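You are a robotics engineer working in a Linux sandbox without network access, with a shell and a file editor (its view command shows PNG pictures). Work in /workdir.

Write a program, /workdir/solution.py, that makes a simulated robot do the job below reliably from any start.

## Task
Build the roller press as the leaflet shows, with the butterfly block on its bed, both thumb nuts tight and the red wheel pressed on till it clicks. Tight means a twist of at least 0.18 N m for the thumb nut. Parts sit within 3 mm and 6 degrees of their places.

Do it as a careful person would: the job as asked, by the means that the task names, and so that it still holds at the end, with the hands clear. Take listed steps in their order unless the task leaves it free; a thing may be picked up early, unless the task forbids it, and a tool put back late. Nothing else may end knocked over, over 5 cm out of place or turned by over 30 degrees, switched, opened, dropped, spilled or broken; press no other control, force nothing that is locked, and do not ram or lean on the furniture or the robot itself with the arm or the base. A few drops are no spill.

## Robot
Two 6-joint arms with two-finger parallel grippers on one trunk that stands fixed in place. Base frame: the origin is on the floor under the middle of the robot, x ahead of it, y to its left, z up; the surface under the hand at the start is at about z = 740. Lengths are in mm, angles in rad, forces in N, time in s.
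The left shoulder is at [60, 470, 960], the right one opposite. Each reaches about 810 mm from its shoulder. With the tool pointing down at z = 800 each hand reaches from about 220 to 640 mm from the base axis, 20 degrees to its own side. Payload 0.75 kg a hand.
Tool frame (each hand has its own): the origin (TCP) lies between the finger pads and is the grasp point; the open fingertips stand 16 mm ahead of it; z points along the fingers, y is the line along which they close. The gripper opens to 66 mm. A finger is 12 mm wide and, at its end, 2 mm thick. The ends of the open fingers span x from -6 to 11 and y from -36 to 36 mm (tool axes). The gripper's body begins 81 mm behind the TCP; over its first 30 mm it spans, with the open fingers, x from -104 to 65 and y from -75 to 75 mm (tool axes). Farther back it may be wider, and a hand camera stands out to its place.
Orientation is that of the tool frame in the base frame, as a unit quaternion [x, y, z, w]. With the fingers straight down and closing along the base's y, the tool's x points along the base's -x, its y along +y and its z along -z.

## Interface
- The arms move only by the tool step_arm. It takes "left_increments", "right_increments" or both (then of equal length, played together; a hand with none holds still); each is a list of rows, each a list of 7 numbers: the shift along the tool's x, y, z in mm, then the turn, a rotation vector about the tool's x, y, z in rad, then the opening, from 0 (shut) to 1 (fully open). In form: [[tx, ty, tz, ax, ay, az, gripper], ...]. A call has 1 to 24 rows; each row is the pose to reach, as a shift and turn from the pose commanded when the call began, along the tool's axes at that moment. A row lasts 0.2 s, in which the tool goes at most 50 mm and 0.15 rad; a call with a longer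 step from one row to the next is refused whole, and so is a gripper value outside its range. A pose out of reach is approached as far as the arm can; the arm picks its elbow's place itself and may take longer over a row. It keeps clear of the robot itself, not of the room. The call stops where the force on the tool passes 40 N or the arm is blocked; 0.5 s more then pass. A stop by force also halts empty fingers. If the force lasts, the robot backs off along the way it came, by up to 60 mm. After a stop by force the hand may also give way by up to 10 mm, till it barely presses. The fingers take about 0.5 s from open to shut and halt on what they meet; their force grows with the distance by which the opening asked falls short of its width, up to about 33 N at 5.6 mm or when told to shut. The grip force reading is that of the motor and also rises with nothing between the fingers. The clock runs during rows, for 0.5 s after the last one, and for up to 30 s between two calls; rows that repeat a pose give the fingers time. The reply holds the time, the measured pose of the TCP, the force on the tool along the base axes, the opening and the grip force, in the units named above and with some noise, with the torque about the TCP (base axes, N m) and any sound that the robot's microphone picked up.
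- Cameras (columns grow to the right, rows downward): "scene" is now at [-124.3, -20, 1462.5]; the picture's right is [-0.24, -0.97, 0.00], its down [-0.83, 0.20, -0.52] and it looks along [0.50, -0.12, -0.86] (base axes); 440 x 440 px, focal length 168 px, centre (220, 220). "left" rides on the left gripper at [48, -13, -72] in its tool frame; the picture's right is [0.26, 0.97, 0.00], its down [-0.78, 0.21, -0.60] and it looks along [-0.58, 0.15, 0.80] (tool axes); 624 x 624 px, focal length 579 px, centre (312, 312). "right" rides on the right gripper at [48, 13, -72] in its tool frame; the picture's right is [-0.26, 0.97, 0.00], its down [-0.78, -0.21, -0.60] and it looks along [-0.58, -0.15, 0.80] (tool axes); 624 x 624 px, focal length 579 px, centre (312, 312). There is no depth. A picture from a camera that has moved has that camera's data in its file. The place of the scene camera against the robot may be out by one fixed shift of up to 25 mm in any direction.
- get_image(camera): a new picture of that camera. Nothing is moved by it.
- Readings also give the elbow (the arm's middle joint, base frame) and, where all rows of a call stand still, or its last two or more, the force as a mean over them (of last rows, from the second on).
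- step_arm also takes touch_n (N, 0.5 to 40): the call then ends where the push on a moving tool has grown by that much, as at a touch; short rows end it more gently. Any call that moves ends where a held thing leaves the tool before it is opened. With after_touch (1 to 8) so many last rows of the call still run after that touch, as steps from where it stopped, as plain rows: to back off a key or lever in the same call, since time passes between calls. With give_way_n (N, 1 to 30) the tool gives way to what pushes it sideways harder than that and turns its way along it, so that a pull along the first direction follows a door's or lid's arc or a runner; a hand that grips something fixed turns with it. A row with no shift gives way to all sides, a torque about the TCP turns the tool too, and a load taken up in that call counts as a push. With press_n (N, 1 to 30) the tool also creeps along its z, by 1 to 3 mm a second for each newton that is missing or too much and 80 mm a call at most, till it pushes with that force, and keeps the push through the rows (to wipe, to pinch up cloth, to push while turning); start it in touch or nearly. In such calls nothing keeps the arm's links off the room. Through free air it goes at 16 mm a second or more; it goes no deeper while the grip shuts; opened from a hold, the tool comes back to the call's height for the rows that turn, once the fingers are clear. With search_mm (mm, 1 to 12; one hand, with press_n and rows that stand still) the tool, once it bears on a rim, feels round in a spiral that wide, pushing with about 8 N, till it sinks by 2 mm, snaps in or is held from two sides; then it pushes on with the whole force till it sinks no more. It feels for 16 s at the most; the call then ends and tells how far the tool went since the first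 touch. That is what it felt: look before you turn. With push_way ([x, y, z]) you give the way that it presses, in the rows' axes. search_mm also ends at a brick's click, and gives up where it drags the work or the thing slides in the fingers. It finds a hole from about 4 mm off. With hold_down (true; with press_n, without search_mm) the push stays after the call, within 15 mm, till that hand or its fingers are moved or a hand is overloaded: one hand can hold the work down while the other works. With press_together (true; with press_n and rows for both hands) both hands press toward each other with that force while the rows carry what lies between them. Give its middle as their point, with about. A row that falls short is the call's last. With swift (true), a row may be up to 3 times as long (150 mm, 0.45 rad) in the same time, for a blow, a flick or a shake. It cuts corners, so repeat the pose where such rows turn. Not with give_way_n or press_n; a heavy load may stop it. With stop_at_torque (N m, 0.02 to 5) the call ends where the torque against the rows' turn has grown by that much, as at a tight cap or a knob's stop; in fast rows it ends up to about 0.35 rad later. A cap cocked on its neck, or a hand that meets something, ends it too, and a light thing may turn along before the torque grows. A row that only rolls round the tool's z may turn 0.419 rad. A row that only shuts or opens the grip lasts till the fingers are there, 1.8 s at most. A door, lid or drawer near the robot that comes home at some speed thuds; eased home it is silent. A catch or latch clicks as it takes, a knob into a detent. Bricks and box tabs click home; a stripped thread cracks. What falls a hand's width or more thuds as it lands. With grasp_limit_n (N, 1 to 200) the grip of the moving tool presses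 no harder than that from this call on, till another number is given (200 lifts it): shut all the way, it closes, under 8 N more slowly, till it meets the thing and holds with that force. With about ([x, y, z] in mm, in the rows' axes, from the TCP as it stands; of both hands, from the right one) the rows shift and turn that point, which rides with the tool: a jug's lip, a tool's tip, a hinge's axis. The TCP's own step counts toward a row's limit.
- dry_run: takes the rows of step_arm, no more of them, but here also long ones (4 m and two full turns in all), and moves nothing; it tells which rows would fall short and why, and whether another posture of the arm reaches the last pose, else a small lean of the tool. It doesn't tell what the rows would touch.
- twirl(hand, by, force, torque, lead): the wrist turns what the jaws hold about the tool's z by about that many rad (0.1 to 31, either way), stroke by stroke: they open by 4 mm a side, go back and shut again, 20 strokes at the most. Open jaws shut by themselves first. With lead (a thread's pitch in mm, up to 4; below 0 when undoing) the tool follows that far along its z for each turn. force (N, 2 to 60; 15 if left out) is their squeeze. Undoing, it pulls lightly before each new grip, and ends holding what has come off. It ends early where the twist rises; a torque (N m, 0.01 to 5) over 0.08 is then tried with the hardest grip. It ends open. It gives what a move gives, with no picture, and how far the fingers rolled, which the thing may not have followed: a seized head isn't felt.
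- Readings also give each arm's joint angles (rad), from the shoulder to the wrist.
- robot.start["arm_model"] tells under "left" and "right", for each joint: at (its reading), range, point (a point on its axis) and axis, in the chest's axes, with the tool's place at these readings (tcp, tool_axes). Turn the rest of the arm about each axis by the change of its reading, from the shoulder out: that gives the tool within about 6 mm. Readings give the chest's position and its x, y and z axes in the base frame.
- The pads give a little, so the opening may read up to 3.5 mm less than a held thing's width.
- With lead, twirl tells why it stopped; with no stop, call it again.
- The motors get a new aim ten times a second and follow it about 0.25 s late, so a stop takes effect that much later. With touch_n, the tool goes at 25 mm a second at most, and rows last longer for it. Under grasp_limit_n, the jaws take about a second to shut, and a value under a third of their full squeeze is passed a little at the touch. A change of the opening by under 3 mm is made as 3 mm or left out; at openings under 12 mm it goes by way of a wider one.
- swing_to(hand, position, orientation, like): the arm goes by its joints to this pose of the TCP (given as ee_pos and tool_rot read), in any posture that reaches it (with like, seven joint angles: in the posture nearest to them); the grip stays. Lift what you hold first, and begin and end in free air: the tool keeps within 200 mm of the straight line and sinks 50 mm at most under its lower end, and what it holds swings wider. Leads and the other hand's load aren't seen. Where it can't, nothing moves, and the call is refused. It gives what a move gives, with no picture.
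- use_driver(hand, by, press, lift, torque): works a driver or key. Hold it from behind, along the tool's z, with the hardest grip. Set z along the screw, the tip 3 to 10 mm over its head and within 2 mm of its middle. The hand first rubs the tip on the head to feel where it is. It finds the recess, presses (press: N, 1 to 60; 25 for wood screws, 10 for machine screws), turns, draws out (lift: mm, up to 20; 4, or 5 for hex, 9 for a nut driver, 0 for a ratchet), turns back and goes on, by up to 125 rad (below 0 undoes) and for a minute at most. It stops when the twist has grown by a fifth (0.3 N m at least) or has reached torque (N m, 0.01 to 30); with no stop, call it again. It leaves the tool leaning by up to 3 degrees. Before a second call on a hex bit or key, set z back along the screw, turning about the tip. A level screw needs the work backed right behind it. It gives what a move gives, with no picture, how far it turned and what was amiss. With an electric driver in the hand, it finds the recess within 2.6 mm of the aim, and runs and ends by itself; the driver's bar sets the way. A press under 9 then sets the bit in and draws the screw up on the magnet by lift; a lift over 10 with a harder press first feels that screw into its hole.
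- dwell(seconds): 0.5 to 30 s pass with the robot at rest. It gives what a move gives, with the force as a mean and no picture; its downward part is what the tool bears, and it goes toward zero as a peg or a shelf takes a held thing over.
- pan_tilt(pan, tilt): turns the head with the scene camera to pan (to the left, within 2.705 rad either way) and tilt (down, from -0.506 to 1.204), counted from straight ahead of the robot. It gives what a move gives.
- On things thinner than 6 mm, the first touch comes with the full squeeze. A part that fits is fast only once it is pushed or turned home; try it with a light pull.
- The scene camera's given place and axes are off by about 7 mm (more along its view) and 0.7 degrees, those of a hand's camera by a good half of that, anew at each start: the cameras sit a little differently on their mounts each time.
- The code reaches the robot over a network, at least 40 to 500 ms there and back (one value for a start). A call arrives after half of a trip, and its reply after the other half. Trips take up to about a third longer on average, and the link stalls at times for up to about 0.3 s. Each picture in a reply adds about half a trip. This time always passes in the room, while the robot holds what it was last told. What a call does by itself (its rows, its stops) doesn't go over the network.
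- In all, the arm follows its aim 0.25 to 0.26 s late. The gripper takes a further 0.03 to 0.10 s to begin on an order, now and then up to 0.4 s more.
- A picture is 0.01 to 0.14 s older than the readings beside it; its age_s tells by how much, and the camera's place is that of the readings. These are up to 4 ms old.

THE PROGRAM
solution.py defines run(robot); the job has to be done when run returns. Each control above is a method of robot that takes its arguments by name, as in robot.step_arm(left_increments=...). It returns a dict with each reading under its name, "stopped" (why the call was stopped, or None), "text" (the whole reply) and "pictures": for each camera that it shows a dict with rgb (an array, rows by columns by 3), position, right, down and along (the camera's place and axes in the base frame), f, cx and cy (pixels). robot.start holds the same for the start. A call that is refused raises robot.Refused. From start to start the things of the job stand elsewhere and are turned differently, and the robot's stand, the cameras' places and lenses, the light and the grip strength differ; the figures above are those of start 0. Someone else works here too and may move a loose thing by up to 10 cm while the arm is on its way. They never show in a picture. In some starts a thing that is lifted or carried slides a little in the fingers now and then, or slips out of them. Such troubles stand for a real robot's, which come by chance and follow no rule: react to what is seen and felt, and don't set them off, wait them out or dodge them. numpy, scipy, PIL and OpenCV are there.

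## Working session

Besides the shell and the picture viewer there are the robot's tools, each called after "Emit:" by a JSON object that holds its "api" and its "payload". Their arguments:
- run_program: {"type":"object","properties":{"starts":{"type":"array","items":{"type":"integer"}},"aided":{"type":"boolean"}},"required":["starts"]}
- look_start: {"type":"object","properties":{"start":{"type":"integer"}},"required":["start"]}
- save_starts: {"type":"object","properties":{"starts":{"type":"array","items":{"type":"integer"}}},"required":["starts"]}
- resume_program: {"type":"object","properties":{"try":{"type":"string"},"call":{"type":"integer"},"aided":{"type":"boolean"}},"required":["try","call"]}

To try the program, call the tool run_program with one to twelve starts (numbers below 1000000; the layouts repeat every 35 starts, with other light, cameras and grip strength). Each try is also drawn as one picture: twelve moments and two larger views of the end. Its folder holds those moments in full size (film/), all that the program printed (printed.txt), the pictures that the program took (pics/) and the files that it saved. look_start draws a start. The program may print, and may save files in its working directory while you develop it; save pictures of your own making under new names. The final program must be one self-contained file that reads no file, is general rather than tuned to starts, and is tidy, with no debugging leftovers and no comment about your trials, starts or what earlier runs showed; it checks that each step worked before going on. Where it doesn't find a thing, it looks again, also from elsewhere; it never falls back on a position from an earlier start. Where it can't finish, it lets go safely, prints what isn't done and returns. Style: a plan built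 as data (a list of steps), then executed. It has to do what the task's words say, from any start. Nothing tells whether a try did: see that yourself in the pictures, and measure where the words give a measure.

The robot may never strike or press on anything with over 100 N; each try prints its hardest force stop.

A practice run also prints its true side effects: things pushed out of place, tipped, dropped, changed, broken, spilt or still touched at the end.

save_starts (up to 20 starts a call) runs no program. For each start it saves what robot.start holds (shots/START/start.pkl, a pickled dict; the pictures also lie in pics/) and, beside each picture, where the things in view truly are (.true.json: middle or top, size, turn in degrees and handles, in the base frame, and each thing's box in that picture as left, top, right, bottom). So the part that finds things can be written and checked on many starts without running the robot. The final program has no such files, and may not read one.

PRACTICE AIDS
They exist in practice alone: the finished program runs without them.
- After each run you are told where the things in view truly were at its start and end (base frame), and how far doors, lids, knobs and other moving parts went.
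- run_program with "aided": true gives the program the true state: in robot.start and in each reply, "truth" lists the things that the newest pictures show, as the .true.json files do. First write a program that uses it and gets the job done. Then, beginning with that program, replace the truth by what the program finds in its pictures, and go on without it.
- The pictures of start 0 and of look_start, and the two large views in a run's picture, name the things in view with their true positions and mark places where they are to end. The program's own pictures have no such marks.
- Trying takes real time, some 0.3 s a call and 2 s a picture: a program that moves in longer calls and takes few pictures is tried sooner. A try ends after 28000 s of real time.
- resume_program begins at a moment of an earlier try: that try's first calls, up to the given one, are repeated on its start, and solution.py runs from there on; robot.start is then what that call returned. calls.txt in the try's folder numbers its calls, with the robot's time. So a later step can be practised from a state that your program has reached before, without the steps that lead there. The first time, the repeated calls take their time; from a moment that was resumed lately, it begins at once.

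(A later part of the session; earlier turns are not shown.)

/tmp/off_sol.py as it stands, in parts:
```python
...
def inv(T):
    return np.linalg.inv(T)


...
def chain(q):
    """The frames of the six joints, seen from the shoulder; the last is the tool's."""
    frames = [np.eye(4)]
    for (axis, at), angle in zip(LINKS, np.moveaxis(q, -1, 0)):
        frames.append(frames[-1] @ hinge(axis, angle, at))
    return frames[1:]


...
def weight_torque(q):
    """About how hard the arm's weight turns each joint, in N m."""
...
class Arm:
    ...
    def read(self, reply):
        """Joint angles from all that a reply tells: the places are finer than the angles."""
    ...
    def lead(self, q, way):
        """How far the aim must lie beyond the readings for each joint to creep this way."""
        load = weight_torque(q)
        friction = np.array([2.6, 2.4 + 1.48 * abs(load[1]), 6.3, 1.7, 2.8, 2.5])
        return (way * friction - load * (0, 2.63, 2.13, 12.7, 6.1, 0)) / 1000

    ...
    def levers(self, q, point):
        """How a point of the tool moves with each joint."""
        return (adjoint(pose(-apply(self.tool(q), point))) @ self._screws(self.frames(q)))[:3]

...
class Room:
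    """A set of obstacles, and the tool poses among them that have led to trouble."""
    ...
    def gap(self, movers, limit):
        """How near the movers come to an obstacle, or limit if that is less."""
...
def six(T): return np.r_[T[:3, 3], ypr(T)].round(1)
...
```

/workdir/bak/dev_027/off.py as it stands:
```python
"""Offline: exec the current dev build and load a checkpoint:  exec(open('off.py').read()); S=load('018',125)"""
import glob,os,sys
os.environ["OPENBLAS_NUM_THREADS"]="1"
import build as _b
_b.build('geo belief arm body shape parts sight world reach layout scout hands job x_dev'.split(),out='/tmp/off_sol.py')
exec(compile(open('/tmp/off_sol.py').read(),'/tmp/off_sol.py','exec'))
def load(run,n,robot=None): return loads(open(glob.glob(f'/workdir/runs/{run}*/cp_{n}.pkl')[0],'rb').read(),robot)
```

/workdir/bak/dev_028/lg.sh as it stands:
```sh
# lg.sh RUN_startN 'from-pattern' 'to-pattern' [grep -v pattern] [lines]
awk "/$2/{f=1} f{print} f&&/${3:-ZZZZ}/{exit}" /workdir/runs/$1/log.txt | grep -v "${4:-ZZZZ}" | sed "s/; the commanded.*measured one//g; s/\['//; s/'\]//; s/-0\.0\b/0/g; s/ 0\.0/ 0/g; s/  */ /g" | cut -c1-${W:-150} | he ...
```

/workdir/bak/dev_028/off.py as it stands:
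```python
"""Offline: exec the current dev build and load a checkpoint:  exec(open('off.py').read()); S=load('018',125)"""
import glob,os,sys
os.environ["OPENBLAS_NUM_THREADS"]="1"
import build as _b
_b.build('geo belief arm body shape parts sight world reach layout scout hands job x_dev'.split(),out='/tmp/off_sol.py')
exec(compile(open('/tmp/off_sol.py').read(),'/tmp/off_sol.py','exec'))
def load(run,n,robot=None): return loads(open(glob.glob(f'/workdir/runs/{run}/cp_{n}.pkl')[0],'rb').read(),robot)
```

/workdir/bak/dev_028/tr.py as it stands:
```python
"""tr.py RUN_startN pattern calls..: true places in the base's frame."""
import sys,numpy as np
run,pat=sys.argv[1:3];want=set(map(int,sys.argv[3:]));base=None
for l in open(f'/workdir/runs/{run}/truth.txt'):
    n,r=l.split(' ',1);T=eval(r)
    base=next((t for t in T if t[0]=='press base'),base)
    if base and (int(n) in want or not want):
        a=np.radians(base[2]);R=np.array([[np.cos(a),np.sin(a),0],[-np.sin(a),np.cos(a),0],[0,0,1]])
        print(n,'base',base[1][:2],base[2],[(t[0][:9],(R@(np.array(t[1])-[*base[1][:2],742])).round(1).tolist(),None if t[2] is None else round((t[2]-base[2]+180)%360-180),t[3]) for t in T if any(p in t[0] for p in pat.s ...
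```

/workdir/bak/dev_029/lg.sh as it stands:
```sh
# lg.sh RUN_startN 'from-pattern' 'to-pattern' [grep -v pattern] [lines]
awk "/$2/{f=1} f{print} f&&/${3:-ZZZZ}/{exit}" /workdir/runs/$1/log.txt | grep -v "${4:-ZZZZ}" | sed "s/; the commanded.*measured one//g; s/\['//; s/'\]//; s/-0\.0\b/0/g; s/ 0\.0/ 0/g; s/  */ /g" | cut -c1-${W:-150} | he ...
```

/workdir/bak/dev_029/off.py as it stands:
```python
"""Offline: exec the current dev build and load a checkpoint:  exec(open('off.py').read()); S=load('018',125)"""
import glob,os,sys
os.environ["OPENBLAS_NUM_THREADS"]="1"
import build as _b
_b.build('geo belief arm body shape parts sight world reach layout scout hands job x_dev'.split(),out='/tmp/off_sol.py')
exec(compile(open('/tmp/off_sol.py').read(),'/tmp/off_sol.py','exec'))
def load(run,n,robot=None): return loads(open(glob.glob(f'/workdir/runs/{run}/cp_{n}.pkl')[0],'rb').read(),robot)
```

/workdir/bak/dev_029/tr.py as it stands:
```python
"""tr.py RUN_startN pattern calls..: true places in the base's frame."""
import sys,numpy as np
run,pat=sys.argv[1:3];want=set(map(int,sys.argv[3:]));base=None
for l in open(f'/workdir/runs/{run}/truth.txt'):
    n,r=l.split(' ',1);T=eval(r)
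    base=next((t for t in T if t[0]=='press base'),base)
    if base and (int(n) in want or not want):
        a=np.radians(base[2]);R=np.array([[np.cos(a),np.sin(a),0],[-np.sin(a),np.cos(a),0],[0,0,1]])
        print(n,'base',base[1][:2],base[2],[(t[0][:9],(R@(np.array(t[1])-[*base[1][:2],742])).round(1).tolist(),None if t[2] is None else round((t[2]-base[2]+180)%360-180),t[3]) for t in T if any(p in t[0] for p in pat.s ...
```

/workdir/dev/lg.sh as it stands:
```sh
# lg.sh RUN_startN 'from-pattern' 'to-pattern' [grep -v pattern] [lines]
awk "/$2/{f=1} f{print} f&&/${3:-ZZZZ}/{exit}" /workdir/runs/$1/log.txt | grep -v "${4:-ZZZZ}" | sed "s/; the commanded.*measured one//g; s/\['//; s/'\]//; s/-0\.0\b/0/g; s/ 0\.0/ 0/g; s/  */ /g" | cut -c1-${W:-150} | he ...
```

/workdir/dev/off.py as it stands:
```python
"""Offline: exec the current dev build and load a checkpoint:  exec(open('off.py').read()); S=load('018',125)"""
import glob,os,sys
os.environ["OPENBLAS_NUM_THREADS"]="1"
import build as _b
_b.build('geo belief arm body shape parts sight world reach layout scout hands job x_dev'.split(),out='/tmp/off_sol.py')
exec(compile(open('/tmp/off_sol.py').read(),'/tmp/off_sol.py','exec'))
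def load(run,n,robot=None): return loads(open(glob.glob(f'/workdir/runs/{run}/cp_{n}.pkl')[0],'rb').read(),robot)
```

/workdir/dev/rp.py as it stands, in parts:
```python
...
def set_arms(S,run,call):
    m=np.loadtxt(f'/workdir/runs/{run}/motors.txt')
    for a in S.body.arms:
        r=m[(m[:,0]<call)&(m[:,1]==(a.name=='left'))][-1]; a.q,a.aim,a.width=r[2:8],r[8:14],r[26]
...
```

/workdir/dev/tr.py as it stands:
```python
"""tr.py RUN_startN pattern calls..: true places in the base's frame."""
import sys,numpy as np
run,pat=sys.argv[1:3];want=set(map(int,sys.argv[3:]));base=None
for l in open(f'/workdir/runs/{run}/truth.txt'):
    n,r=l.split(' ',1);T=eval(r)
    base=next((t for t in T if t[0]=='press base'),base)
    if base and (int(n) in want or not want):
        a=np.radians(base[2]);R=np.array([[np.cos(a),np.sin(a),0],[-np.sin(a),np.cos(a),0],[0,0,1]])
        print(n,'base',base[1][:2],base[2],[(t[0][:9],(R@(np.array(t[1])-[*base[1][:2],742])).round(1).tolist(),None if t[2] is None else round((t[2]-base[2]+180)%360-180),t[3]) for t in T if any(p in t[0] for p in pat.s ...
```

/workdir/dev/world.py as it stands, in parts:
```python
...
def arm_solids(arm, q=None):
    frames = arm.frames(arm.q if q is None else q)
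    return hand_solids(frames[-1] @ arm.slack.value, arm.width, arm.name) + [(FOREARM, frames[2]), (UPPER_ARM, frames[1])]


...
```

```bash
cd /workdir/dev; grep -n "def hand_solids" -A32 sight.py | head -70; cat > /tmp/t.py <<'E'
exec(open('rp.py').read())
def seg(a):
    f=[a.shoulder@x for x in chain(a.q)]
    return f
for run,n,calls in (('029_start26',1270,(1280,1281,1285,1290,1297,1305)),('029_start7',1137,(1148,1150,1196,1199))):
    S=load(run,n)
    for c in calls:
        set_arms(S,run,c)
        L,R=S.body.left,S.body.right
        sl,sr=arm_solids(L),arm_solids(R)
        g=[[round(Room([b]).gap([a],200)) for b in sr] for a in sl]
        TL,TR=seg(L)[-1],seg(R)[-1]
        zs=np.arange(0,-201,-20)
        D=np.linalg.norm((TL[:3,3]+zs[:,None]*TL[:3,2])[:,None]-(TR[:3,3]+zs[:,None]*TR[:3,2])[None],axis=2)
        print(run,c,np.min(g),np.unravel_index(np.argmin(g),np.shape(g)),'axis dist',D.min(1).round(), 'R in L',six(inv(TL)@TR))
E
python3 - < /tmp/t.py
```

```text
029_start26 1280 6 (np.int64(2), np.int64(1)) axis dist [113. 105. 100. 100. 103. 110. 119. 129. 138. 147. 157.] R in L [-99.2   7.7 -53.   -2.  -27.7 177.5]
029_start26 1281 6 (np.int64(2), np.int64(1)) axis dist [113. 105. 100. 100. 103. 110. 119. 129. 138. 147. 157.] R in L [-99.2   7.7 -53.   -2.  -27.7 177.5]
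029_start26 1285 1 (np.int64(2), np.int64(0)) axis dist [103.  95.  92.  93.  98. 106. 116. 126. 136. 145. 155.] R in L [-90.6  13.2 -46.2  -3.1 -29.  176.3]
029_start26 1290 0 (np.int64(2), np.int64(2)) axis dist [ 89.  84.  83.  87.  95. 105. 115. 126. 136. 146. 156.] R in L [-82.   11.4 -34.   -3.8 -30.7 176.1]
029_start26 1297 0 (np.int64(2), np.int64(2)) axis dist [ 88.  82.  81.  85.  93. 104. 114. 125. 135. 146. 156.] R in L [-80.5  10.  -34.4  -4.3 -31.5 175. ]
029_start26 1305 0 (np.int64(2), np.int64(2)) axis dist [ 90.  84.  83.  86.  94. 104. 115. 125. 135. 146. 156.] R in L [-82.1   9.9 -36.1  -4.  -31.3 174.9]
029_start7 1148 6 (np.int64(0), np.int64(2)) axis dist [104. 113. 122. 131. 140. 150. 159. 168. 177. 187. 199.] R in L [-63.7  -0.8 103.8   2.6 -26.9 176.2]
029_start7 1150 6 (np.int64(0), np.int64(2)) axis dist [101. 110. 120. 129. 138. 148. 157. 166. 175. 185. 197.] R in L [-61.1  -0.3 101.6   3.2 -27.3 175.9]
029_start7 1196 6 (np.int64(2), np.int64(2)) axis dist [118. 133. 148. 163. 178. 193. 207. 222. 237. 252. 267.] R in L [ 50.3   3.8 113.4   6.8 -47.7  -7. ]
029_start7 1199 6 (np.int64(2), np.int64(2)) axis dist [117. 132. 147. 162. 177. 192. 207. 222. 237. 252. 267.] R in L [ 49.6   3.2 112.4   7.5 -47.9  -7.5]
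```

```bash
cd /workdir/dev; grep -n "def hand_solids" -B3 -A22 *.py | cut -d- -f3- | head -60; cat scout.py
```

```text
UPPER_ARM = Solid([np.vstack([box(-30, 30, -45, 45, 0, 10), box(-30, 90, -45, 45, 290, 335)])])


world.py:12:def hand_solids(tool, opening, name="either"):
    side = pose((0, opening / 2, 0))
    return [(FINGER, tool @ side), (FINGER, tool @ np.diag([1.0, -1, 1, 1]) @ side), (PALMS[name], tool)]


def arm_solids(arm, q=None):
    frames = arm.frames(arm.q if q is None else q)
    return hand_solids(frames[-1] @ arm.slack.value, arm.width, arm.name) + [(FOREARM, frames[2]), (UPPER_ARM, frames[1])]


def upright_cov(T, mm, degrees):
    """A doubt given along the room's axes, in the axes of the pose T."""
    A = adjoint(pose(R=T[:3, :3].T))
    return A @ np.diag(spread(mm, degrees) ** 2) @ A.T


def grip_cov(T, mm, degrees):
    """A doubt given about the fingers' pads, in the axes of a thing that has the pose T in the hand."""
    A = adjoint(inv(T) @ PAD)
    return A @ np.diag(spread(mm, degrees) ** 2) @ A.T


class Thing:
from layout import *
from body import *

BEARINGS = np.arange(-60, 61, 15)


class Scout:
    """Takes the arms about safely and finds things with their cameras."""

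    def __init__(self, robot):
        self.robot, self.body = robot, Body(robot)
        self.belief = self.body.belief
        self.world, self.head = World(self.belief, self.body.arms), Head(self.belief, robot.start)
        self.dice, self.intent = np.random.default_rng(0), []
        self.lenses = {arm: Picture(robot.start["pictures"][arm.name], arm, []) for arm in self.body.arms}

    def look(self, eye):
        return self.world.picture(self.robot.get_image(camera=eye.name)["pictures"][eye.name], eye)

    def held(self, arm):
        return [thing for thing in self.world.things if thing.carrier is arm]

    def room(self, arm, also=()):
        return room_in(self.world, *self.held(arm), also=arm_solids(self.body.other(arm)) + list(also))

    def travel(self, arm, q):
        """Takes an arm to a posture by a clear path. False if there is none."""
        paths = route(arm, q, self.room(arm), self.held(arm))
        for path, speed in zip(paths or (), (18, 32, 14)):
            if len(path):
                self.body.follow(arm, path, speed)
        return paths is not None

    def go(self, arm, q):
        """Takes an arm to a posture; the other arm makes way if need be, unless its hand is busy."""
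        if np.isnan(q).any():
            raise Trouble(f"a pose is out of the {arm.name} arm's reach")
        other = self.body.other(arm)
        busy = other.opening < OPEN
        stays = busy or Room(arm_solids(other)).gap(movers(arm, q, self.held(arm)), 70) >= 70
        if not (stays and self.travel(arm, q) or not busy and self.park(other) and self.travel(arm, q)):
            raise Trouble(f"no clear path for the {arm.name} arm")

    def park(self, arm):
        return abs(arm.q - parked(arm)).max() < 0.1 or self.travel(arm, parked(arm))

    def sight(self, arm, camera, points, blockers):
        """Which points an arm's camera would show from a pose."""
        back = inv(camera)
        fingers = [(solid, T, 2) for solid, T in hand_solids(inv(arm.lens.value), arm.width)[:2]]
        return self.lenses[arm].shows(apply(back, points), fingers + [(solid, back @ T, 1) for solid, T in blockers])

    def visit(self, arm, choices, also=()):
        """Takes an arm to the first of some postures that is clear, also of the solids given. False if none is."""
        room = self.room(arm, also)
        for q in choices:
            if room.gap(movers(arm, q, self.held(arm)), 25) >= 25 and self.travel(arm, q):
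                self.body.relax(arm)
                return True
        return False

    def face(self, arm, focus, subjects, also=(), bearings=BEARINGS, slopes=(25, 35, 45, 55), distances=(230, 280, 330, 390)):
        """Turns an arm's camera on the focus from where it best shows the subjects' edges near there."""
        q, cameras = views(arm, focus, bearings, slopes, distances)
        standing = [(thing.shape, thing.pose()) for thing in self.world.real() if thing.carrier not in self.body.arms]
        blockers = [(shape, T) for shape, T in standing if np.linalg.norm(apply(T, shape.middle) - focus) < 200]
        blockers += [(ROBOT_PLATE, np.eye(4)), *also]
        worth = np.array([1 / np.linalg.norm(camera[:3, 3] - focus) for camera in cameras]) * np.exp(-0.3 * abs(q - arm.q).max(1))
        for shape, T in subjects:
            points = apply(T, shape.probes)
            points = points[np.argsort(np.linalg.norm(points - focus, axis=1))[:300]][::4]
            others = [(solid, P) for solid, P in blockers if not np.allclose(P, T)]
            worth *= [self.sight(arm, camera, points, others).mean() + 0.02 for camera in cameras]
        return self.visit(arm, q[np.argsort(-worth)], also)

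    def study(self, eye, kinds=PARTS):
        """Takes a picture, checks the known things against it and seeks those that are missing."""
        picture = self.look(eye)
        self.world.review(picture)
        for kind in kinds:
            if sum(thing.credit > 0.6 for thing in self.world.of(kind)) < kind.count:
                self.world.search(picture, kind)

    def get_bearings(self):
        """Finds the base and its surroundings, and learns from it how the arms and cameras truly sit."""
        for arm in self.body.arms:
            self.body.regain(arm)
            self.body.follow(arm, [parked(arm)])
            self.world.match_fingers(self.look(arm))
        self.study(self.head, (LEAFLET, BASE, BOARD))
        base = self.find(BASE)
        base.lay_flat()
        for arm in self.body.arms:
            for bearing in (-35, 0, 35):
                if self.face(arm, base.middle(), [(base.shape, base.pose())], bearings=(bearing - 10, bearing, bearing + 10),
                             slopes=(40, 50, 60), distances=(300, 360)):
                    self.study(arm, (BOARD,))
            self.park(arm)

    def sweep(self, kinds, done, near=None, most=24):
        """Looks over the table from one place after another, first near a point if given, till done() holds."""
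        if done():
            return True
        x, y = self.world.middle()
        grid = np.array([(a, b, TABLE + 15) for a in np.arange(x - 170, x + 330, 40) for b in np.arange(y - 520, y + 460, 40)])
        grid = grid[[self.world.on_table(point) for point in grid]]
        need = np.where(grid[:, 0] < x + 160, 1, 0.3)
        if near is not None:
            need = 0.02 * need + np.exp(-(np.linalg.norm(grid - near, axis=1) / 90) ** 2)
        options = []
        for arm in self.body.arms:
            for focus in self.dice.permutation(grid)[::5]:
                for q, camera in zip(*views(arm, focus, (-30, 0, 30), (50, 65, 80), (320,))):
                    close = np.linalg.norm(grid - camera[:3, 3], axis=1) < 430
                    options.append((arm, q, close & self.sight(arm, camera, grid, [])))
        for _ in range(most):
            if done():
                return True
            options.sort(key=lambda option: -(option[2] @ need) * np.exp(-0.15 * abs(option[1] - option[0].q).max()))
            while options and not self.visit(options[0][0], [options[0][1]]):
                options.pop(0)
            if options:
                arm, _, shown = options.pop(0)
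                self.study(arm, kinds)
                known = [(thing.shape, thing.pose()) for thing in self.world.real() if not thing.kind.fixed]
                camera = arm.camera()
                screens = [(solid, T) for solid, T in known if solid.radius > 22]
                clear = self.sight(arm, camera, grid, screens) | np.any([solid.distance(apply(inv(T), grid)) < 5 for solid, T in known], axis=0)
                need *= np.where(shown, np.where(clear, 0.3, 0.7), 1)
        return done()

    def loose(self, kind, credit=0.25):
        return [thing for thing in self.world.of(kind) if thing.carrier is None and thing.credit > credit]

    def recount(self):
        """Looks round the places where things have gone missing."""
        for kind, near in list(self.world.missed.items()):
            if kind in PARTS:
                self.sweep([kind], lambda: sum(thing.credit > 0.5 for thing in self.world.of(kind)) == kind.count, near, 10)
        self.world.missed = {}

    def find(self, kind):
        """A loose thing of a kind; if none is known, it is looked for."""
        if not self.sweep([kind], lambda: self.loose(kind)):
            raise Trouble(f"no {kind.name} is to be seen")
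        return self.loose(kind)[0]

    def survey(self):
        kinds = (*PARTS, BOARD)
        self.sweep(kinds, lambda: all(len(self.loose(kind, 0.4)) == kind.count for kind in kinds), most=20)
        self.world.missed = {}
        self.world.stands = [apply(thing.pose(), thing.shape.corners) for thing in self.world.real()
                             if thing.kind in (CHEEK, REST, DRIVE, ROLLER, WHEEL, BED, BRIDGE)]
```

```bash
cd /workdir/dev; sed -n 1,62p shape.py; sed -n 1,12p world.py
```

```text
from geo import *


class Solid:
    """A union of convex pieces."""

    def __init__(self, pieces, step=12.0):
        self.pieces, self.corners = pieces, np.vstack(pieces)
        self.hulls = [ConvexHull(piece) for piece in pieces]
        planes = [np.unique(hull.equations.round(6), axis=0) for hull in self.hulls]
        self.first = np.cumsum([0] + [len(p) for p in planes[:-1]])
        self.planes = np.vstack(planes)
        self.low, self.high = self.corners.min(0), self.corners.max(0)
        self.middle = (self.low + self.high) / 2
        self.radius = np.linalg.norm(self.corners - self.middle, axis=1).max()
        edges = []
        for piece, hull in zip(pieces, self.hulls):
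            for i, around in enumerate(hull.neighbors):
                for k, j in enumerate(around):
                    n1, n2 = hull.equations[[i, j], :3]
                    if j > i and n1 @ n2 < 0.9999:
                        edges.append((*piece[np.delete(hull.simplices[i], k)], n1, n2))
        self.edges = self._sample(edges, step)
        probes = np.vstack([self.corners, self.edges[:, 0]])
        self.probes = probes[np.unique((probes / step).round(), axis=0, return_index=True)[1]]

    @staticmethod
    def _sample(edges, step):
        """Points along the edges, each with the edge's direction and the normals of its two faces."""
        rows = []
        for a, b, n1, n2 in edges:
            length = np.linalg.norm(b - a)
            count = int(length / step + 0.7)
            rows += [(a + (b - a) * (k + 0.5) / count, (b - a) / length, n1, n2) for k in range(count)]
        return np.array(rows)

    def nearest(self, points, limit):
        """How near the nearest of the points comes, or limit if that is less."""
        points = points[((points > self.low - limit) & (points < self.high + limit)).all(1)]
        return min(self.distance(points).min(), limit) if len(points) else limit

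    def distance(self, points):
        """How far points lie outside (a lower bound); below zero inside."""
        d = points @ self.planes[:, :3].T + self.planes[:, 3]
        return np.maximum.reduceat(d, self.first, axis=1).min(1)

    def hides(self, eye, points, grow=-0.03):
        """Which of the sight lines from the eye to the points pass through the solid."""
        start = self.planes[:, :3] @ eye + self.planes[:, 3] - grow
        rate = (points - eye) @ self.planes[:, :3].T
        t = -start / np.where(abs(rate) < 1e-9, 1e-9, rate)
        enter = np.maximum.reduceat(np.where(rate < 0, t, -np.inf), self.first, axis=1)
        leave = np.minimum.reduceat(np.where(rate >= 0, t, np.inf), self.first, axis=1)
        return (np.maximum(enter, 0) < np.minimum(leave, 1)).any(1)

    def skin(self, count):
        """Points strewn evenly over the surface, with their normals and the numbers of their pieces."""
        rng = np.random.default_rng(0)
        faces = np.vstack([piece[hull.simplices] for piece, hull in zip(self.pieces, self.hulls)])
        normals = np.vstack([hull.equations[:, :3] for hull in self.hulls])
        owner = np.concatenate([[i] * len(hull.simplices) for i, hull in enumerate(self.hulls)])
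        area = np.linalg.norm(np.cross(faces[:, 1] - faces[:, 0], faces[:, 2] - faces[:, 0]), axis=1)
from sight import *
from arm import *

TABLE = 740.0
ROBOT_PLATE = Solid([box(-400, 188, -900, 900, 600, 850)], 25)
FINGER = Solid(finger_pieces(), 2.5)
PALMS = {"left": Solid(palm_pieces(-1)), "right": Solid(palm_pieces(1)), "either": Solid(palm_pieces(-1, 1))}
FOREARM = Solid([prism(circle(38, n=8), 2, -20, 320)])
UPPER_ARM = Solid([np.vstack([box(-30, 30, -45, 45, 0, 10), box(-30, 90, -45, 45, 290, 335)])])


def hand_solids(tool, opening, name="either"):
```

```bash
cd /workdir/dev; cat > /tmp/t.py <<'E'
exec(open('rp.py').read())
for run,n,calls in (('029_start26',1270,(1280,1285)),('029_start7',1137,(1148,1150,1196))):
    S=load(run,n)
    for c in calls:
        set_arms(S,run,c)
        L,R=S.body.left,S.body.right
        sl,sr=arm_solids(L),arm_solids(R)
        g=[[round(Room([b]).gap([a],200),1) for b in sr[:4]] for a in sl[:4]]
        print(run,c); print(np.array(g))
E
python3 - < /tmp/t.py; ls ../runs/029_start26/; grep -c . ../runs/029_start26/calls.txt
```

```text
029_start26 1280
[[ 63.2  62.8  89.5 141.3]
 [ 61.8  62.7  88.7 141.3]
 [  7.7   5.9  11.9  73.9]
 [ 71.4  77.1  18.3  96.1]]
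029_start26 1285
[[ 56.1  54.7  83.  135.2]
 [ 55.1  60.1  83.5 132.7]
 [  1.4  12.6   3.2  62.4]
 [ 74.8  76.   12.7  86.5]]
029_start7 1148
[[ 60.6  58.6   5.9  85.3]
 [ 59.3  62.2   7.9  79.3]
 [ 92.1  91.7  13.7  21.2]
 [149.5 149.5  72.8 131.8]]
029_start7 1150
[[ 59.6  56.6   6.5  86.4]
 [ 57.6  60.5   7.1  77.4]
 [ 89.9  89.2  12.2  19.9]
 [147.6 147.6  70.1 130.4]]
029_start7 1196
[[ 64.9  64.   40.3 110.7]
 [ 64.9  64.   40.  102.1]
 [ 81.7  81.7   6.3  79.7]
 [200.  200.   89.3 164.7]]
calls.txt
cp_1003.pkl
cp_1164.pkl
cp_1187.pkl
cp_122.pkl
cp_1224.pkl
cp_1270.pkl
cp_157.pkl
cp_192.pkl
cp_271.pkl
cp_348.pkl
cp_388.pkl
cp_542.pkl
cp_619.pkl
cp_654.pkl
cp_688.pkl
cp_694.pkl
cp_736.pkl
cp_744.pkl
cp_779.pkl
cp_787.pkl
cp_825.pkl
cp_831.pkl
cp_865.pkl
cp_891.pkl
cp_979.pkl
film
film.png
log.txt
motors.txt
o0007.jpg
o0011.jpg
o0014.jpg
o0017.jpg
o0021.jpg
o0024.jpg
o0027.jpg
o0031.jpg
o0034.jpg
o0037.jpg
o0040.jpg
o0043.jpg
o0046.jpg
o0049.jpg
o0052.jpg
o0055.jpg
o0058.jpg
o0061.jpg
o0064.jpg
o0067.jpg
o0070.jpg
o0073.jpg
o0076.jpg
o0079.jpg
o0082.jpg
o0085.jpg
o0088.jpg
o0091.jpg
o0093.jpg
o0119.jpg
o0122.jpg
o0125.jpg
o0127.jpg
o0132.jpg
o0138.jpg
o0141.jpg
o0142.jpg
o0144.jpg
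o0145.jpg
o0147.jpg
o0148.jpg
o0150.jpg
o0151.jpg
o0156.jpg
o0157.jpg
o0160.jpg
o0162.jpg
o0167.jpg
o0173.jpg
o0176.jpg
o0177.jpg
o0179.jpg
o0180.jpg
o0182.jpg
o0183.jpg
o0185.jpg
o0186.jpg
o0191.jpg
o0192.jpg
o0195.jpg
o0199.jpg
o0203.jpg
o0208.jpg
o0210.jpg
o0215.jpg
o0218.jpg
o0224.jpg
o0230.jpg
o0232.jpg
o0237.jpg
o0241.jpg
o0245.jpg
o0246.jpg
o0248.jpg
o0249.jpg
o0251.jpg
o0252.jpg
o0255.jpg
o0256.jpg
o0258.jpg
o0259.jpg
o0261.jpg
o0262.jpg
o0264.jpg
o0265.jpg
o0270.jpg
o0271.jpg
o0275.jpg
o0278.jpg
o0281.jpg
o0284.jpg
o0289.jpg
o0293.jpg
o0295.jpg
o0300.jpg
o0304.jpg
o0310.jpg
o0315.jpg
o0317.jpg
o0323.jpg
o0327.jpg
o0332.jpg
o0333.jpg
o0335.jpg
o0336.jpg
o0338.jpg
o0339.jpg
o0341.jpg
o0342.jpg
o0347.jpg
o0348.jpg
o0351.jpg
o0353.jpg
o0358.jpg
o0365.jpg
o0369.jpg
o0370.jpg
o0372.jpg
o0373.jpg
o0375.jpg
o0376.jpg
o0378.jpg
o0379.jpg
o0381.jpg
o0382.jpg
o0387.jpg
o0388.jpg
o0392.jpg
o0394.jpg
o0399.jpg
o0405.jpg
o0408.jpg
o0409.jpg
o0411.jpg
o0412.jpg
o0414.jpg
o0415.jpg
o0417.jpg
o0418.jpg
o0421.jpg
o0422.jpg
o0424.jpg
o0425.jpg
o0427.jpg
o0428.jpg
o0431.jpg
o0432.jpg
o0435.jpg
o0436.jpg
o0438.jpg
o0439.jpg
o0441.jpg
o0442.jpg
o0445.jpg
o0446.jpg
o0448.jpg
o0449.jpg
o0451.jpg
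o0452.jpg
o0455.jpg
o0456.jpg
o0458.jpg
o0459.jpg
o0461.jpg
o0462.jpg
o0465.jpg
o0466.jpg
o0469.jpg
o0470.jpg
o0472.jpg
o0473.jpg
o0475.jpg
o0476.jpg
o0479.jpg
o0480.jpg
o0482.jpg
o0483.jpg
o0485.jpg
o0486.jpg
o0488.jpg
o0489.jpg
o0492.jpg
o0493.jpg
o0495.jpg
o0496.jpg
o0498.jpg
o0499.jpg
o0502.jpg
o0503.jpg
o0506.jpg
o0507.jpg
o0509.jpg
o0510.jpg
o0512.jpg
o0513.jpg
o0516.jpg
o0517.jpg
o0519.jpg
o0520.jpg
o0522.jpg
o0523.jpg
o0526.jpg
o0527.jpg
o0529.jpg
o0530.jpg
o0532.jpg
o0533.jpg
o0535.jpg
o0536.jpg
o0541.jpg
o0542.jpg
o0546.jpg
o0548.jpg
o0553.jpg
o0557.jpg
o0560.jpg
o0561.jpg
o0563.jpg
o0564.jpg
o0566.jpg
o0567.jpg
o0569.jpg
o0570.jpg
o0573.jpg
o0574.jpg
o0576.jpg
o0577.jpg
o0579.jpg
o0580.jpg
o0583.jpg
o0584.jpg
o0587.jpg
o0588.jpg
o0590.jpg
o0591.jpg
o0593.jpg
o0594.jpg
o0596.jpg
o0597.jpg
o0600.jpg
o0601.jpg
o0603.jpg
o0604.jpg
o0606.jpg
o0607.jpg
o0609.jpg
o0610.jpg
o0612.jpg
o0613.jpg
o0618.jpg
o0619.jpg
o0624.jpg
o0626.jpg
o0631.jpg
o0635.jpg
o0638.jpg
o0639.jpg
o0641.jpg
o0642.jpg
o0644.jpg
o0645.jpg
o0647.jpg
o0648.jpg
o0653.jpg
o0654.jpg
o0657.jpg
o0659.jpg
o0664.jpg
o0668.jpg
o0672.jpg
o0673.jpg
o0675.jpg
o0676.jpg
o0678.jpg
o0679.jpg
o0681.jpg
o0682.jpg
o0687.jpg
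o0688.jpg
o0693.jpg
o0694.jpg
o0698.jpg
o0700.jpg
o0705.jpg
o0710.jpg
o0713.jpg
o0714.jpg
o0716.jpg
o0717.jpg
o0719.jpg
o0720.jpg
o0722.jpg
o0723.jpg
o0726.jpg
o0727.jpg
o0729.jpg
o0730.jpg
o0735.jpg
o0736.jpg
o0743.jpg
o0744.jpg
o0747.jpg
o0749.jpg
o0754.jpg
o0758.jpg
o0763.jpg
o0764.jpg
o0766.jpg
o0767.jpg
o0769.jpg
o0770.jpg
o0772.jpg
o0773.jpg
o0778.jpg
o0779.jpg
o0786.jpg
o0787.jpg
o0791.jpg
o0793.jpg
o0798.jpg
o0803.jpg
o0806.jpg
o0807.jpg
o0809.jpg
o0810.jpg
o0812.jpg
o0813.jpg
o0815.jpg
o0816.jpg
o0818.jpg
o0819.jpg
o0824.jpg
o0825.jpg
o0830.jpg
o0831.jpg
o0834.jpg
o0836.jpg
o0841.jpg
o0845.jpg
o0849.jpg
o0850.jpg
o0852.jpg
o0853.jpg
o0855.jpg
o0856.jpg
o0858.jpg
o0859.jpg
o0864.jpg
o0865.jpg
o0868.jpg
o0870.jpg
o0875.jpg
o0880.jpg
o0884.jpg
o0885.jpg
o0887.jpg
o0888.jpg
o0890.jpg
o0891.jpg
o0904.jpg
o0905.jpg
o0923.jpg
o0924.jpg
o0938.jpg
o0939.jpg
o0953.jpg
o0954.jpg
o0970.jpg
o0971.jpg
o0978.jpg
o0979.jpg
o0982.jpg
o0984.jpg
o0989.jpg
o0993.jpg
o0996.jpg
o0997.jpg
o0999.jpg
o1000.jpg
o1002.jpg
o1003.jpg
o1016.jpg
o1017.jpg
o1032.jpg
o1033.jpg
o1051.jpg
o1052.jpg
o1070.jpg
o1071.jpg
o1085.jpg
o1086.jpg
o1102.jpg
o1103.jpg
o1121.jpg
o1122.jpg
o1136.jpg
o1137.jpg
o1153.jpg
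o1154.jpg
o1163.jpg
o1164.jpg
o1172.jpg
o1173.jpg
o1177.jpg
o1179.jpg
o1186.jpg
o1187.jpg
o1201.jpg
o1202.jpg
o1223.jpg
o1224.jpg
o1229.jpg
o1231.jpg
o1236.jpg
o1241.jpg
o1244.jpg
o1245.jpg
o1247.jpg
o1248.jpg
o1250.jpg
o1251.jpg
o1253.jpg
o1254.jpg
o1256.jpg
o1257.jpg
o1260.jpg
o1261.jpg
o1263.jpg
o1264.jpg
o1266.jpg
o1267.jpg
o1269.jpg
o1270.jpg
o1274.jpg
o1276.jpg
pics
printed.txt
solution.py
truth.txt
1304
```

```bash
cd /workdir/dev; W=200 sh lg.sh 029_start11 'STEP 15' 'GIVE UP' 'ZZZ' 80; python3 tr.py 029_start11 'base' | uniq -f1 | tail -8
```

```text
[1019 1689] STEP 15 wheel
[1019 1689] take left wheel lean 21 w 49 384.4 166.4 770.8 0 0.5 -95.3
[1023 1702] exam wheel e61 p97 s100 u1 382.7 169.3 771.8 -0.1 0.4 -97.3
[1025 1704] see l wheel e49 p95 s100 u1 382.8 169.2 771.6 -0.1 0.4 -97.3
[1027 1707] adv -1.2 0.4 1.9
[1029 1710] took 48.4 -0.9 0.6 -4.0 0.5 1.9 -0.9
[1031 1712] see l wheel e54 p95 s100 u0 382.8 170.6 785.7 -1.6 1.8 -97.5
[1036 1725] see l wheel e55 p98 s100 u0 off 31.2 0.2 -8.5 0.4 -1.3 0
[1039 1730] see r base e69 p85 s31 u1 | drive e81 p92 s34 u2 | wheel e74 p74 s76 u3 off 30.6 0.4 -10.4 0.5 -1.5 0.1
[1040 1730] see l base e88 p97 s12 u2 | drive e80 p86 s28 u3 | wheel e55 p95 s100 u1 off 30.8 0.4 -10.5 0.5 -1.5 0
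[1040 1730] attend eyes 2 q -0.9 0.5 1.9 -0.4 0.5 0.9
[1041 1733] bring 22 off 22.4 -0.3 -5.8 -0.3 -0.7 -0.9 F -1.3 2.2 -3.1 w 48.4
[1042 1733] see r base e70 p86 s31 u1 | drive e78 p94 s35 u2 | wheel e66 p73 s76 u2 off 22.2 -0.3 -5.9 -0.3 -0.8 -0.8
[1043 1733] see l base e80 p96 s12 u9 | drive e83 p70 s16 u6 | wheel e55 p96 s100 u0 off 22.0 -0.4 -5.4 -0.4 -0.7 -0.9
[1044 1735] bring 20 off 22.0 0.8 -4.8 0.3 -0.8 0.1 F 2.6 -3.0 -2.3 w 48.4
[1045 1735] see r base e72 p85 s31 u0 | drive e76 p97 s35 u1 | wheel e69 p75 s73 u2 off 21.9 0.8 -4.9 0.3 -0.8 0.1
[1046 1735] see l base e79 p98 s13 u4 | drive e71 p73 s15 u3 | wheel e54 p96 s100 u0 off 22.0 0.9 -5.1 0.3 -0.8 0.1
[1047 1738] bring 18.5 off 16.2 -0.6 -0.7 -0.2 -0.1 -0.4 F -1.8 3.1 -0.2 w 48.4
[1048 1738] see r base e69 p85 s32 u1 | drive e72 p96 s36 u1 | wheel e68 p74 s71 u3 off 16.0 -0.6 -0.8 -0.2 -0.1 -0.3
[1049 1738] see l base e79 p100 s14 u4 | drive e82 p70 s7 u0 | wheel e53 p96 s100 u0 off 16.0 -0.6 -0.8 -0.2 0 -0.3
[1050 1741] adv off 8.4 -0.6 -11.4 0.9 -1.3 0.2 F -6.0 11.1 4.3 w 48.4
[1051 1741] see r base e70 p86 s31 u0 | drive e69 p81 s33 u6 | wheel e68 p72 s48 u1 off 8.6 -0.7 -12.3 1.1 0.5 -0.1
[1052 1741] see l base e86 p100 s12 u1 | drive e85 p85 s17 u2 | wheel e52 p96 s100 u0 off 8.6 -0.6 -12.0 1.1 0.5 -0.2
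[1052 1741] not in wheel 0 0 0
[1054 1746] bring 26 off 28.0 -0.9 -9.4 0.6 -1.2 0.3 F 3.2 -3.4 -5.8 w 48.4
[1055 1746] see r base e70 p85 s31 u0 | drive e77 p88 s34 u1 | wheel e76 p70 s60 u1 off 28.1 -0.9 -9.3 0.6 -0.2 0.5
[1056 1746] see l base e89 p93 s11 u2 | drive e74 p79 s20 u11 | wheel e57 p95 s100 u4 off 28.2 -0.4 -8.2 0.6 0.1 0.8
[1057 1748] bring 22 off 20.0 -1.1 0.8 0 -0.1 0 F -3.4 4.3 -0.6 w 48.4
[1058 1748] see r base e74 p84 s31 u1 | drive e76 p90 s34 u2 | wheel e73 p70 s74 u4 off 19.8 -1.0 0.6 0 -0.1 0
[1059 1748] see l base e80 p100 s12 u5 | drive e84 p70 s10 u0 | wheel e57 p96 s100 u2 off 19.8 -1.0 0.5 0.1 -0.1 -0.1
[1060 1752] adv off 8.3 -0.8 -10.6 1.3 -1.2 0.8 F -7.0 11.5 4.5 w 48.4
[1061 1752] see r base e74 p87 s30 u0 | drive e70 p82 s33 u1 | wheel e66 p70 s44 u2 off 8.5 -1.2 -11.0 1.3 0.6 0.5
[1062 1752] see l base e86 p86 s12 u1 | drive e81 p79 s16 u0 | wheel e53 p95 s100 u0 off 8.5 -1.3 -11.1 1.3 0.8 0.5
[1062 1752] not in wheel -0.2 -0.1 1.5
[1064 1756] bring 26 off 28.1 1.3 -9.5 0.6 -1.2 0.5 F 5.4 -5.7 -4.2 w 48.4
[1065 1756] see r base e72 p87 s31 u0 | drive e77 p90 s35 u1 | wheel e70 p70 s66 u3 off 27.8 2.0 -8.9 0.6 0.5 0.9
[1066 1756] see l base e90 p83 s9 u2 | drive e81 p73 s21 u3 | wheel e58 p96 s100 u3 off 28.2 1.6 -9.2 0.6 0.3 0.7
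[1069 1760] see r base e71 p84 s31 u1 | drive e77 p90 s35 u0 | wheel e68 p70 s74 u2 off 28.5 1.7 -8.8 0.6 0.4 0.7
[1070 1760] see l base e88 p83 s12 u1 | drive e82 p72 s21 u3 | wheel e58 p96 s100 u1 off 28.6 1.6 -8.6 0.6 0.2 0.6
[1070 1760] attend eyes 2 q -0.9 0.5 1.8 -0.3 0.6 0.7
[1071 1763] bring 22 off 20.6 -0.3 -0.2 -0.2 -0.1 0 F -2.5 3.7 -1.0 w 48.4
[1072 1763] see r base e73 p86 s32 u1 | drive e69 p89 s35 u1 | wheel e72 p70 s72 u1 off 20.4 -0.3 -0.3 -0.2 0 0
[1073 1763] see l base e79 p80 s12 u3 | drive e88 p70 s12 u2 | wheel e59 p96 s100 u0 off 20.3 -0.4 0 -0.3 0.1 0
[1074 1766] adv off 5.1 -1.5 -12.7 1.4 0.2 2.6 F -8.6 17.4 3.3 w 48.4
[1075 1766] see r base e76 p86 s31 u0 | drive e65 p86 s31 u1 | wheel e29 p90 s32 u1 off 5.3 -0.9 -13.3 1.4 0.5 2.9
[1076 1766] SLID 0.24->0.56
[1076 1766] see l base e83 p100 s12 u0 | drive e79 p72 s16 u4 | wheel e56 p97 s100 u0 off 7.2 -0.4 -12.7 1.4 15.0 2.8
[1078 1774] adv off -35.3 -14.6 -15.1 5.8 26.0 17.1 F -7.9 17.6 -0.3 w 48.4
[1079 1774] see r base e8 p70 s24 u6 | drive e11 p100 s16 u1 | wheel none off -35.2 -15.3 -14.9 5.7 25.7 16.9
[1080 1774] SLID 0.25->0.51
[1080 1774] see l base e22 p70 s12 u9 | drive e21 p70 s34 u4 | wheel e51 p98 s64 u2 off -35.0 -15.5 -14.2 5.0 11.7 14.2
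[1080 1774] TROUBLE the base cannot be made out
[1081 1777] push l F 4.1 2.5 1.6 at -38.6 -16.0 -23.5 -174.1 26.0 17.0 w 48.4 r F 7.2 -4.1 1.6 at -46.3 121.8 185.4 180.0 -2.2 132.4 w 65.6
[1085 1784] STEP 15 wheel
[1089 1793] see l wheel e53 p97 s100 u1 off 31.9 1.5 -8.2 0.4 -1.6 -0.5
[1092 1800] RETRIEVE 0.73 358.1 -50.6 741.9 0 0 84.6
[1092 1800] see r base e73 p85 s16 u12 | drive e81 p91 s12 u2 | wheel e67 p97 s65 u3 off 73.0 16.9 -7.5 0.5 -2.0 2.3
[1093 1800] see l base e84 p82 s20 u2 | drive e64 p87 s34 u3 | wheel e55 p97 s100 u1 off 73.0 15.9 -8.3 0.5 -1.7 2.0
[1093 1800] TROUBLE the base has moved
[1094 1804] push l F 0.7 -0.7 2.3 at 70.0 15.7 -16.1 -179.7 13.8 3.6 w 48.4 r F 0.3 -0.3 0.1 at -47.4 122.3 97.8 -174.8 17.1 150.4 w 65.6
[1094 1804] STEP 15 wheel
[1098 1812] see l wheel e52 p98 s100 u0 off 30.2 0 -8.0 0.3 -1.2 0
[1101 1818] see r base e76 p98 s32 u0 | drive e87 p90 s18 u4 | wheel e69 p95 s69 u2 off 29.1 -0.4 -7.2 0.4 -1.7 0.4
[1102 1818] see l base e89 p100 s11 u3 | drive e86 p76 s23 u5 | wheel e53 p97 s100 u0 off 29.4 -0.6 -7.6 0.3 -1.7 0.2
[1102 1818] attend eyes 2 q -0.9 0.7 1.6 -0.2 0.7 0.7
[1103 1821] bring 22 off 19.7 -1.7 -1.8 -0.1 -0.2 -0.1 F 1.3 -1.5 -2.0 w 48.4
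[1104 1821] see r base e78 p99 s32 u1 | drive e79 p89 s19 u1 | wheel e69 p97 s58 u2 off 19.7 -1.7 -1.5 -0.1 -0.3 0
[1105 1821] see l base e83 p100 s11 u6 | drive e68 p70 s13 u1 | wheel e55 p98 s100 u0 off 19.7 -1.8 -1.4 -0.1 -0.2 0.1
[1106 1824] bring 20 off 18.8 0.4 -1.3 -0.1 -0.2 -0.2 F 3.1 -3.4 -0.6 w 48.4
[1107 1824] see r base e78 p99 s31 u1 | drive e80 p80 s19 u1 | wheel e69 p95 s62 u2 off 18.8 0.6 -1.2 -0.1 -0.3 -0.1
[1108 1824] see l base e83 p83 s11 u15 | drive e79 p70 s12 u5 | wheel e55 p98 s100 u0 off 19.1 0.7 -1.7 -0.1 -0.3 -0.1
[1109 1828] adv off 6.8 -0.7 -13.1 0.8 -0.7 1.1 F -6.0 10.2 1.0 w 48.2
[1110 1828] see r base e78 p99 s31 u1 | drive e81 p75 s17 u2 | wheel e36 p98 s31 u4 off 6.9 -0.6 -13.5 0.8 -0.5 1.2
[1111 1828] SLID 0.29->0.54
[1111 1828] see l base e83 p100 s12 u1 | drive e77 p73 s18 u1 | wheel e54 p97 s100 u1 off 7.4 -0.9 -14.1 0.7 10.1 1.5
[1112 1835] adv off -31.8 -14.5 -19.6 3.8 20.7 11.8 F -7.5 20.4 3.0 w 48.2
[1113 1835] see r base e7 p70 s24 u0 | drive e9 p100 s14 u0 | wheel none off -31.9 -15.0 -19.3 3.8 20.6 11.5
[1114 1835] see l base e18 p70 s12 u6 | drive e22 p70 s45 u7 | wheel e37 p98 s62 u8 off -31.9 -15.0 -19.3 3.8 20.6 11.5
[1114 1835] TROUBLE the base cannot be made out
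[1115 1838] push l F 4.1 3.2 3.1 at -37.2 -15.7 -26.4 -175.7 25.6 12.9 w 48.2 r F -1.4 -0.3 -0.9 at -109.2 142.6 127.4 -175.1 17.3 147.0 w 65.6
91 base [465.0, -83.0] 112.0 [('press bas', [0.0, 0.0, 63.0], 0, 0)]
116 base [332.0, -33.0] 98.0 [('press bas', [0.0, 0.0, 63.0], 0, 0)]
959 base [332.0, -34.0] 98.0 [('press bas', [0.0, 0.0, 63.0], 0, 0)]
981 base [333.0, -34.0] 98.0 [('press bas', [0.0, 0.0, 63.0], 0, 0)]
1079 base [345.0, -76.0] 96.0 [('press bas', [0.0, 0.0, 63.0], 0, 0)]
1113 base [358.0, -114.0] 96.0 [('press bas', [0.0, 0.0, 63.0], 0, 0)]
1123 base [358.0, -115.0] 96.0 [('press bas', [0.0, 0.0, 63.0], 0, 0)]
```

```bash
cd /workdir/dev; cat > /tmp/t.py <<'E'
exec(open('rp.py').read())
run='029_start11'
S=load(run,1019); a=S.body.left
m=np.loadtxt(f'/workdir/runs/{run}/motors.txt')
m=m[(m[:,1]==1)&(m[:,0]>=1019)&(m[:,0]<1064)]
last=m[0,2:8]
for r in m:
    q,aim,way=r[2:8],r[8:14],r[14:20]
    print(int(r[0]),'dq',((q-last)*1000).round().astype(int),'way',way.astype(int),'aim-q',((aim-q)*1000).round().astype(int),'err',((q-aim+a.lead(q,way))*1000).round().astype(int),r[20:23],r[26])
    last=q
print(q,weight_torque(q), a.levers(q,np.zeros(3)).round())
E
python3 - < /tmp/t.py
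```

```text
1021 dq [0 0 0 0 0 0] way [ 1 -1  1  1  1 -1] aim-q [  7 -58   8  -1  -4  -2] err [-4 23 -9  5  9 -1] [ 2.2 -4.1 -1.1] 65.6
1022 dq [   5  140  166   -1 -306  -72] way [ 1  1  1  1 -1 -1] aim-q [  1 -23   4   5  -3  -6] err [ 1 16 -4 -2  1  4] [-0.1 -1.9  2.3] 65.6
1024 dq [  8   1  78  20 -90  14] way [ 1 -1  1  1 -1  1] aim-q [  6 -48  10   3 -11   2] err [ -3  12 -10   1   9   1] [ 3.7 -4.7 -1.1] 58.6
1026 dq [ 11  29  32  10 -54 -10] way [ 1  1  1  1 -1 -1] aim-q [  4 -27   5   0  -5   0] err [-1 20 -5  3  3 -3] [ 0.9 -1.7  1.5] 58.6
1027 dq [ -3   0 -22   7  25   5] way [-1 -1 -1  1  1  1] aim-q [ -4 -45  -1   3  -2   0] err [  1  10 -11   1   6   2] [-1.6  2.2 -1.7] 58.6
1028 dq [-1  6 -2  4  4  4] way [-1 -1 -1  1  1  1] aim-q [  1 -27  -4  -2  -3  -4] err [-4 -8 -8  5  7  7] [-4.5  6.1  2.1] 58.6
1029 dq [ 0  1 -2  0  3  0] way [-1 -1 -1  1  1  1] aim-q [  1 -29  -2  -2  -6  -4] err [ -4  -7 -10   5  10   7] [-3.7  5.3  1. ] 48.4
1030 dq [  1 -20 -12  -4  49  14] way [-1 -1 -1 -1  1  1] aim-q [  0 -58  -4   0  -1   2] err [-2 23 -9  0  5  0] [ 1.1 -1.  -4.8] 48.4
1032 dq [ -15 -286  211  -12   94   14] way [-1 -1  1 -1  1  1] aim-q [ -3 -57  12   1   0   1] err [  0  26 -12  -1   4   1] [ 4.4 -5.3 -3. ] 48.4
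1034 dq [ -11   -9  230 -634 -806 3234] way [-1 -1  1 -1 -1  1] aim-q [ -1 -56  10 -10 -12  11] err [ -1  25 -10   6   8  -8] [ 3.2 -4.7 -2.4] 48.4
1035 dq [  1  65  11 -40 -73  52] way [ 1  1  1 -1 -1  1] aim-q [  3 -28  11 -22 -13  19] err [  0  22 -11  19   9 -17] [ 0.4 -1.9  2.4] 48.4
1041 dq [-10   4 -19   6  -2   2] way [-1 -1 -1 -1 -1  1] aim-q [  0 -47  -5 -19  -4  17] err [ -2  16  -8  16   0 -15] [-1.3  2.2 -3.1] 48.4
1044 dq [ -1  -1  -1  -4   6 -18] way [-1 -1  1 -1  1 -1] aim-q [  0 -41   1 -11  -2   7] err [ -3  10  -1   9   4 -10] [ 2.6 -3.  -2.3] 48.4
1047 dq [ -4  -1 -14   0   0   4] way [-1 -1 -1 -1 -1  1] aim-q [  0 -38  -2 -10  -6   4] err [ -2   7 -10   7   3  -1] [-1.8  3.1 -0.2] 48.4
1050 dq [ -8  49 -53  19  28 -40] way [-1  1 -1  1  1 -1] aim-q [-11 -28 -12 -11 -13  -3] err [ 9 22 -1 12 15  0] [-6.  11.1  4.3] 48.4
1053 dq [ 0  8 -5  6  3 -6] way [-1  1 -1  1  1 -1] aim-q [  0 -27  -2  -7  -4   6] err [ -2  21 -11   8   6  -9] [-2.7  3.8  1. ] 48.4
1054 dq [ 13 -48  62  33  -4 -17] way [ 1 -1  1  1 -1 -1] aim-q [  0 -57  11  -7 -11   7] err [  3  25 -11   8   7  -9] [ 3.2 -3.4 -5.8] 48.4
1057 dq [-12  -3 -36  36  33 -33] way [-1 -1 -1  1  1 -1] aim-q [ -2 -35  -1  -5  -6   4] err [  0   4 -11   5   8  -7] [-3.4  4.3 -0.6] 48.4
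1060 dq [-12  58 -67  13  31 -46] way [-1  1 -1  1  1 -1] aim-q [-12 -28 -14 -12 -11   1] err [ 9 22  2 13 13 -4] [-7.  11.5  4.5] 48.4
1063 dq [-1  7 -2  5  0 -1] way [-1  1 -1  1  1 -1] aim-q [  1 -26  -4  -6  -1   1] err [-3 20 -8  6  3 -4] [-1.5  2.9  1.5] 48.4
[-0.92  0.58  1.73 -0.3   0.62  0.75] [ 0.    7.39  2.96  0.09  0.12 -0.  ] [[ 405. -108. -238.   73. -151.   -0.]
 [ 265.  143.  316.   82.  124.   -0.]
 [  -1. -482. -267.  -23.  -39.    0.]]
```

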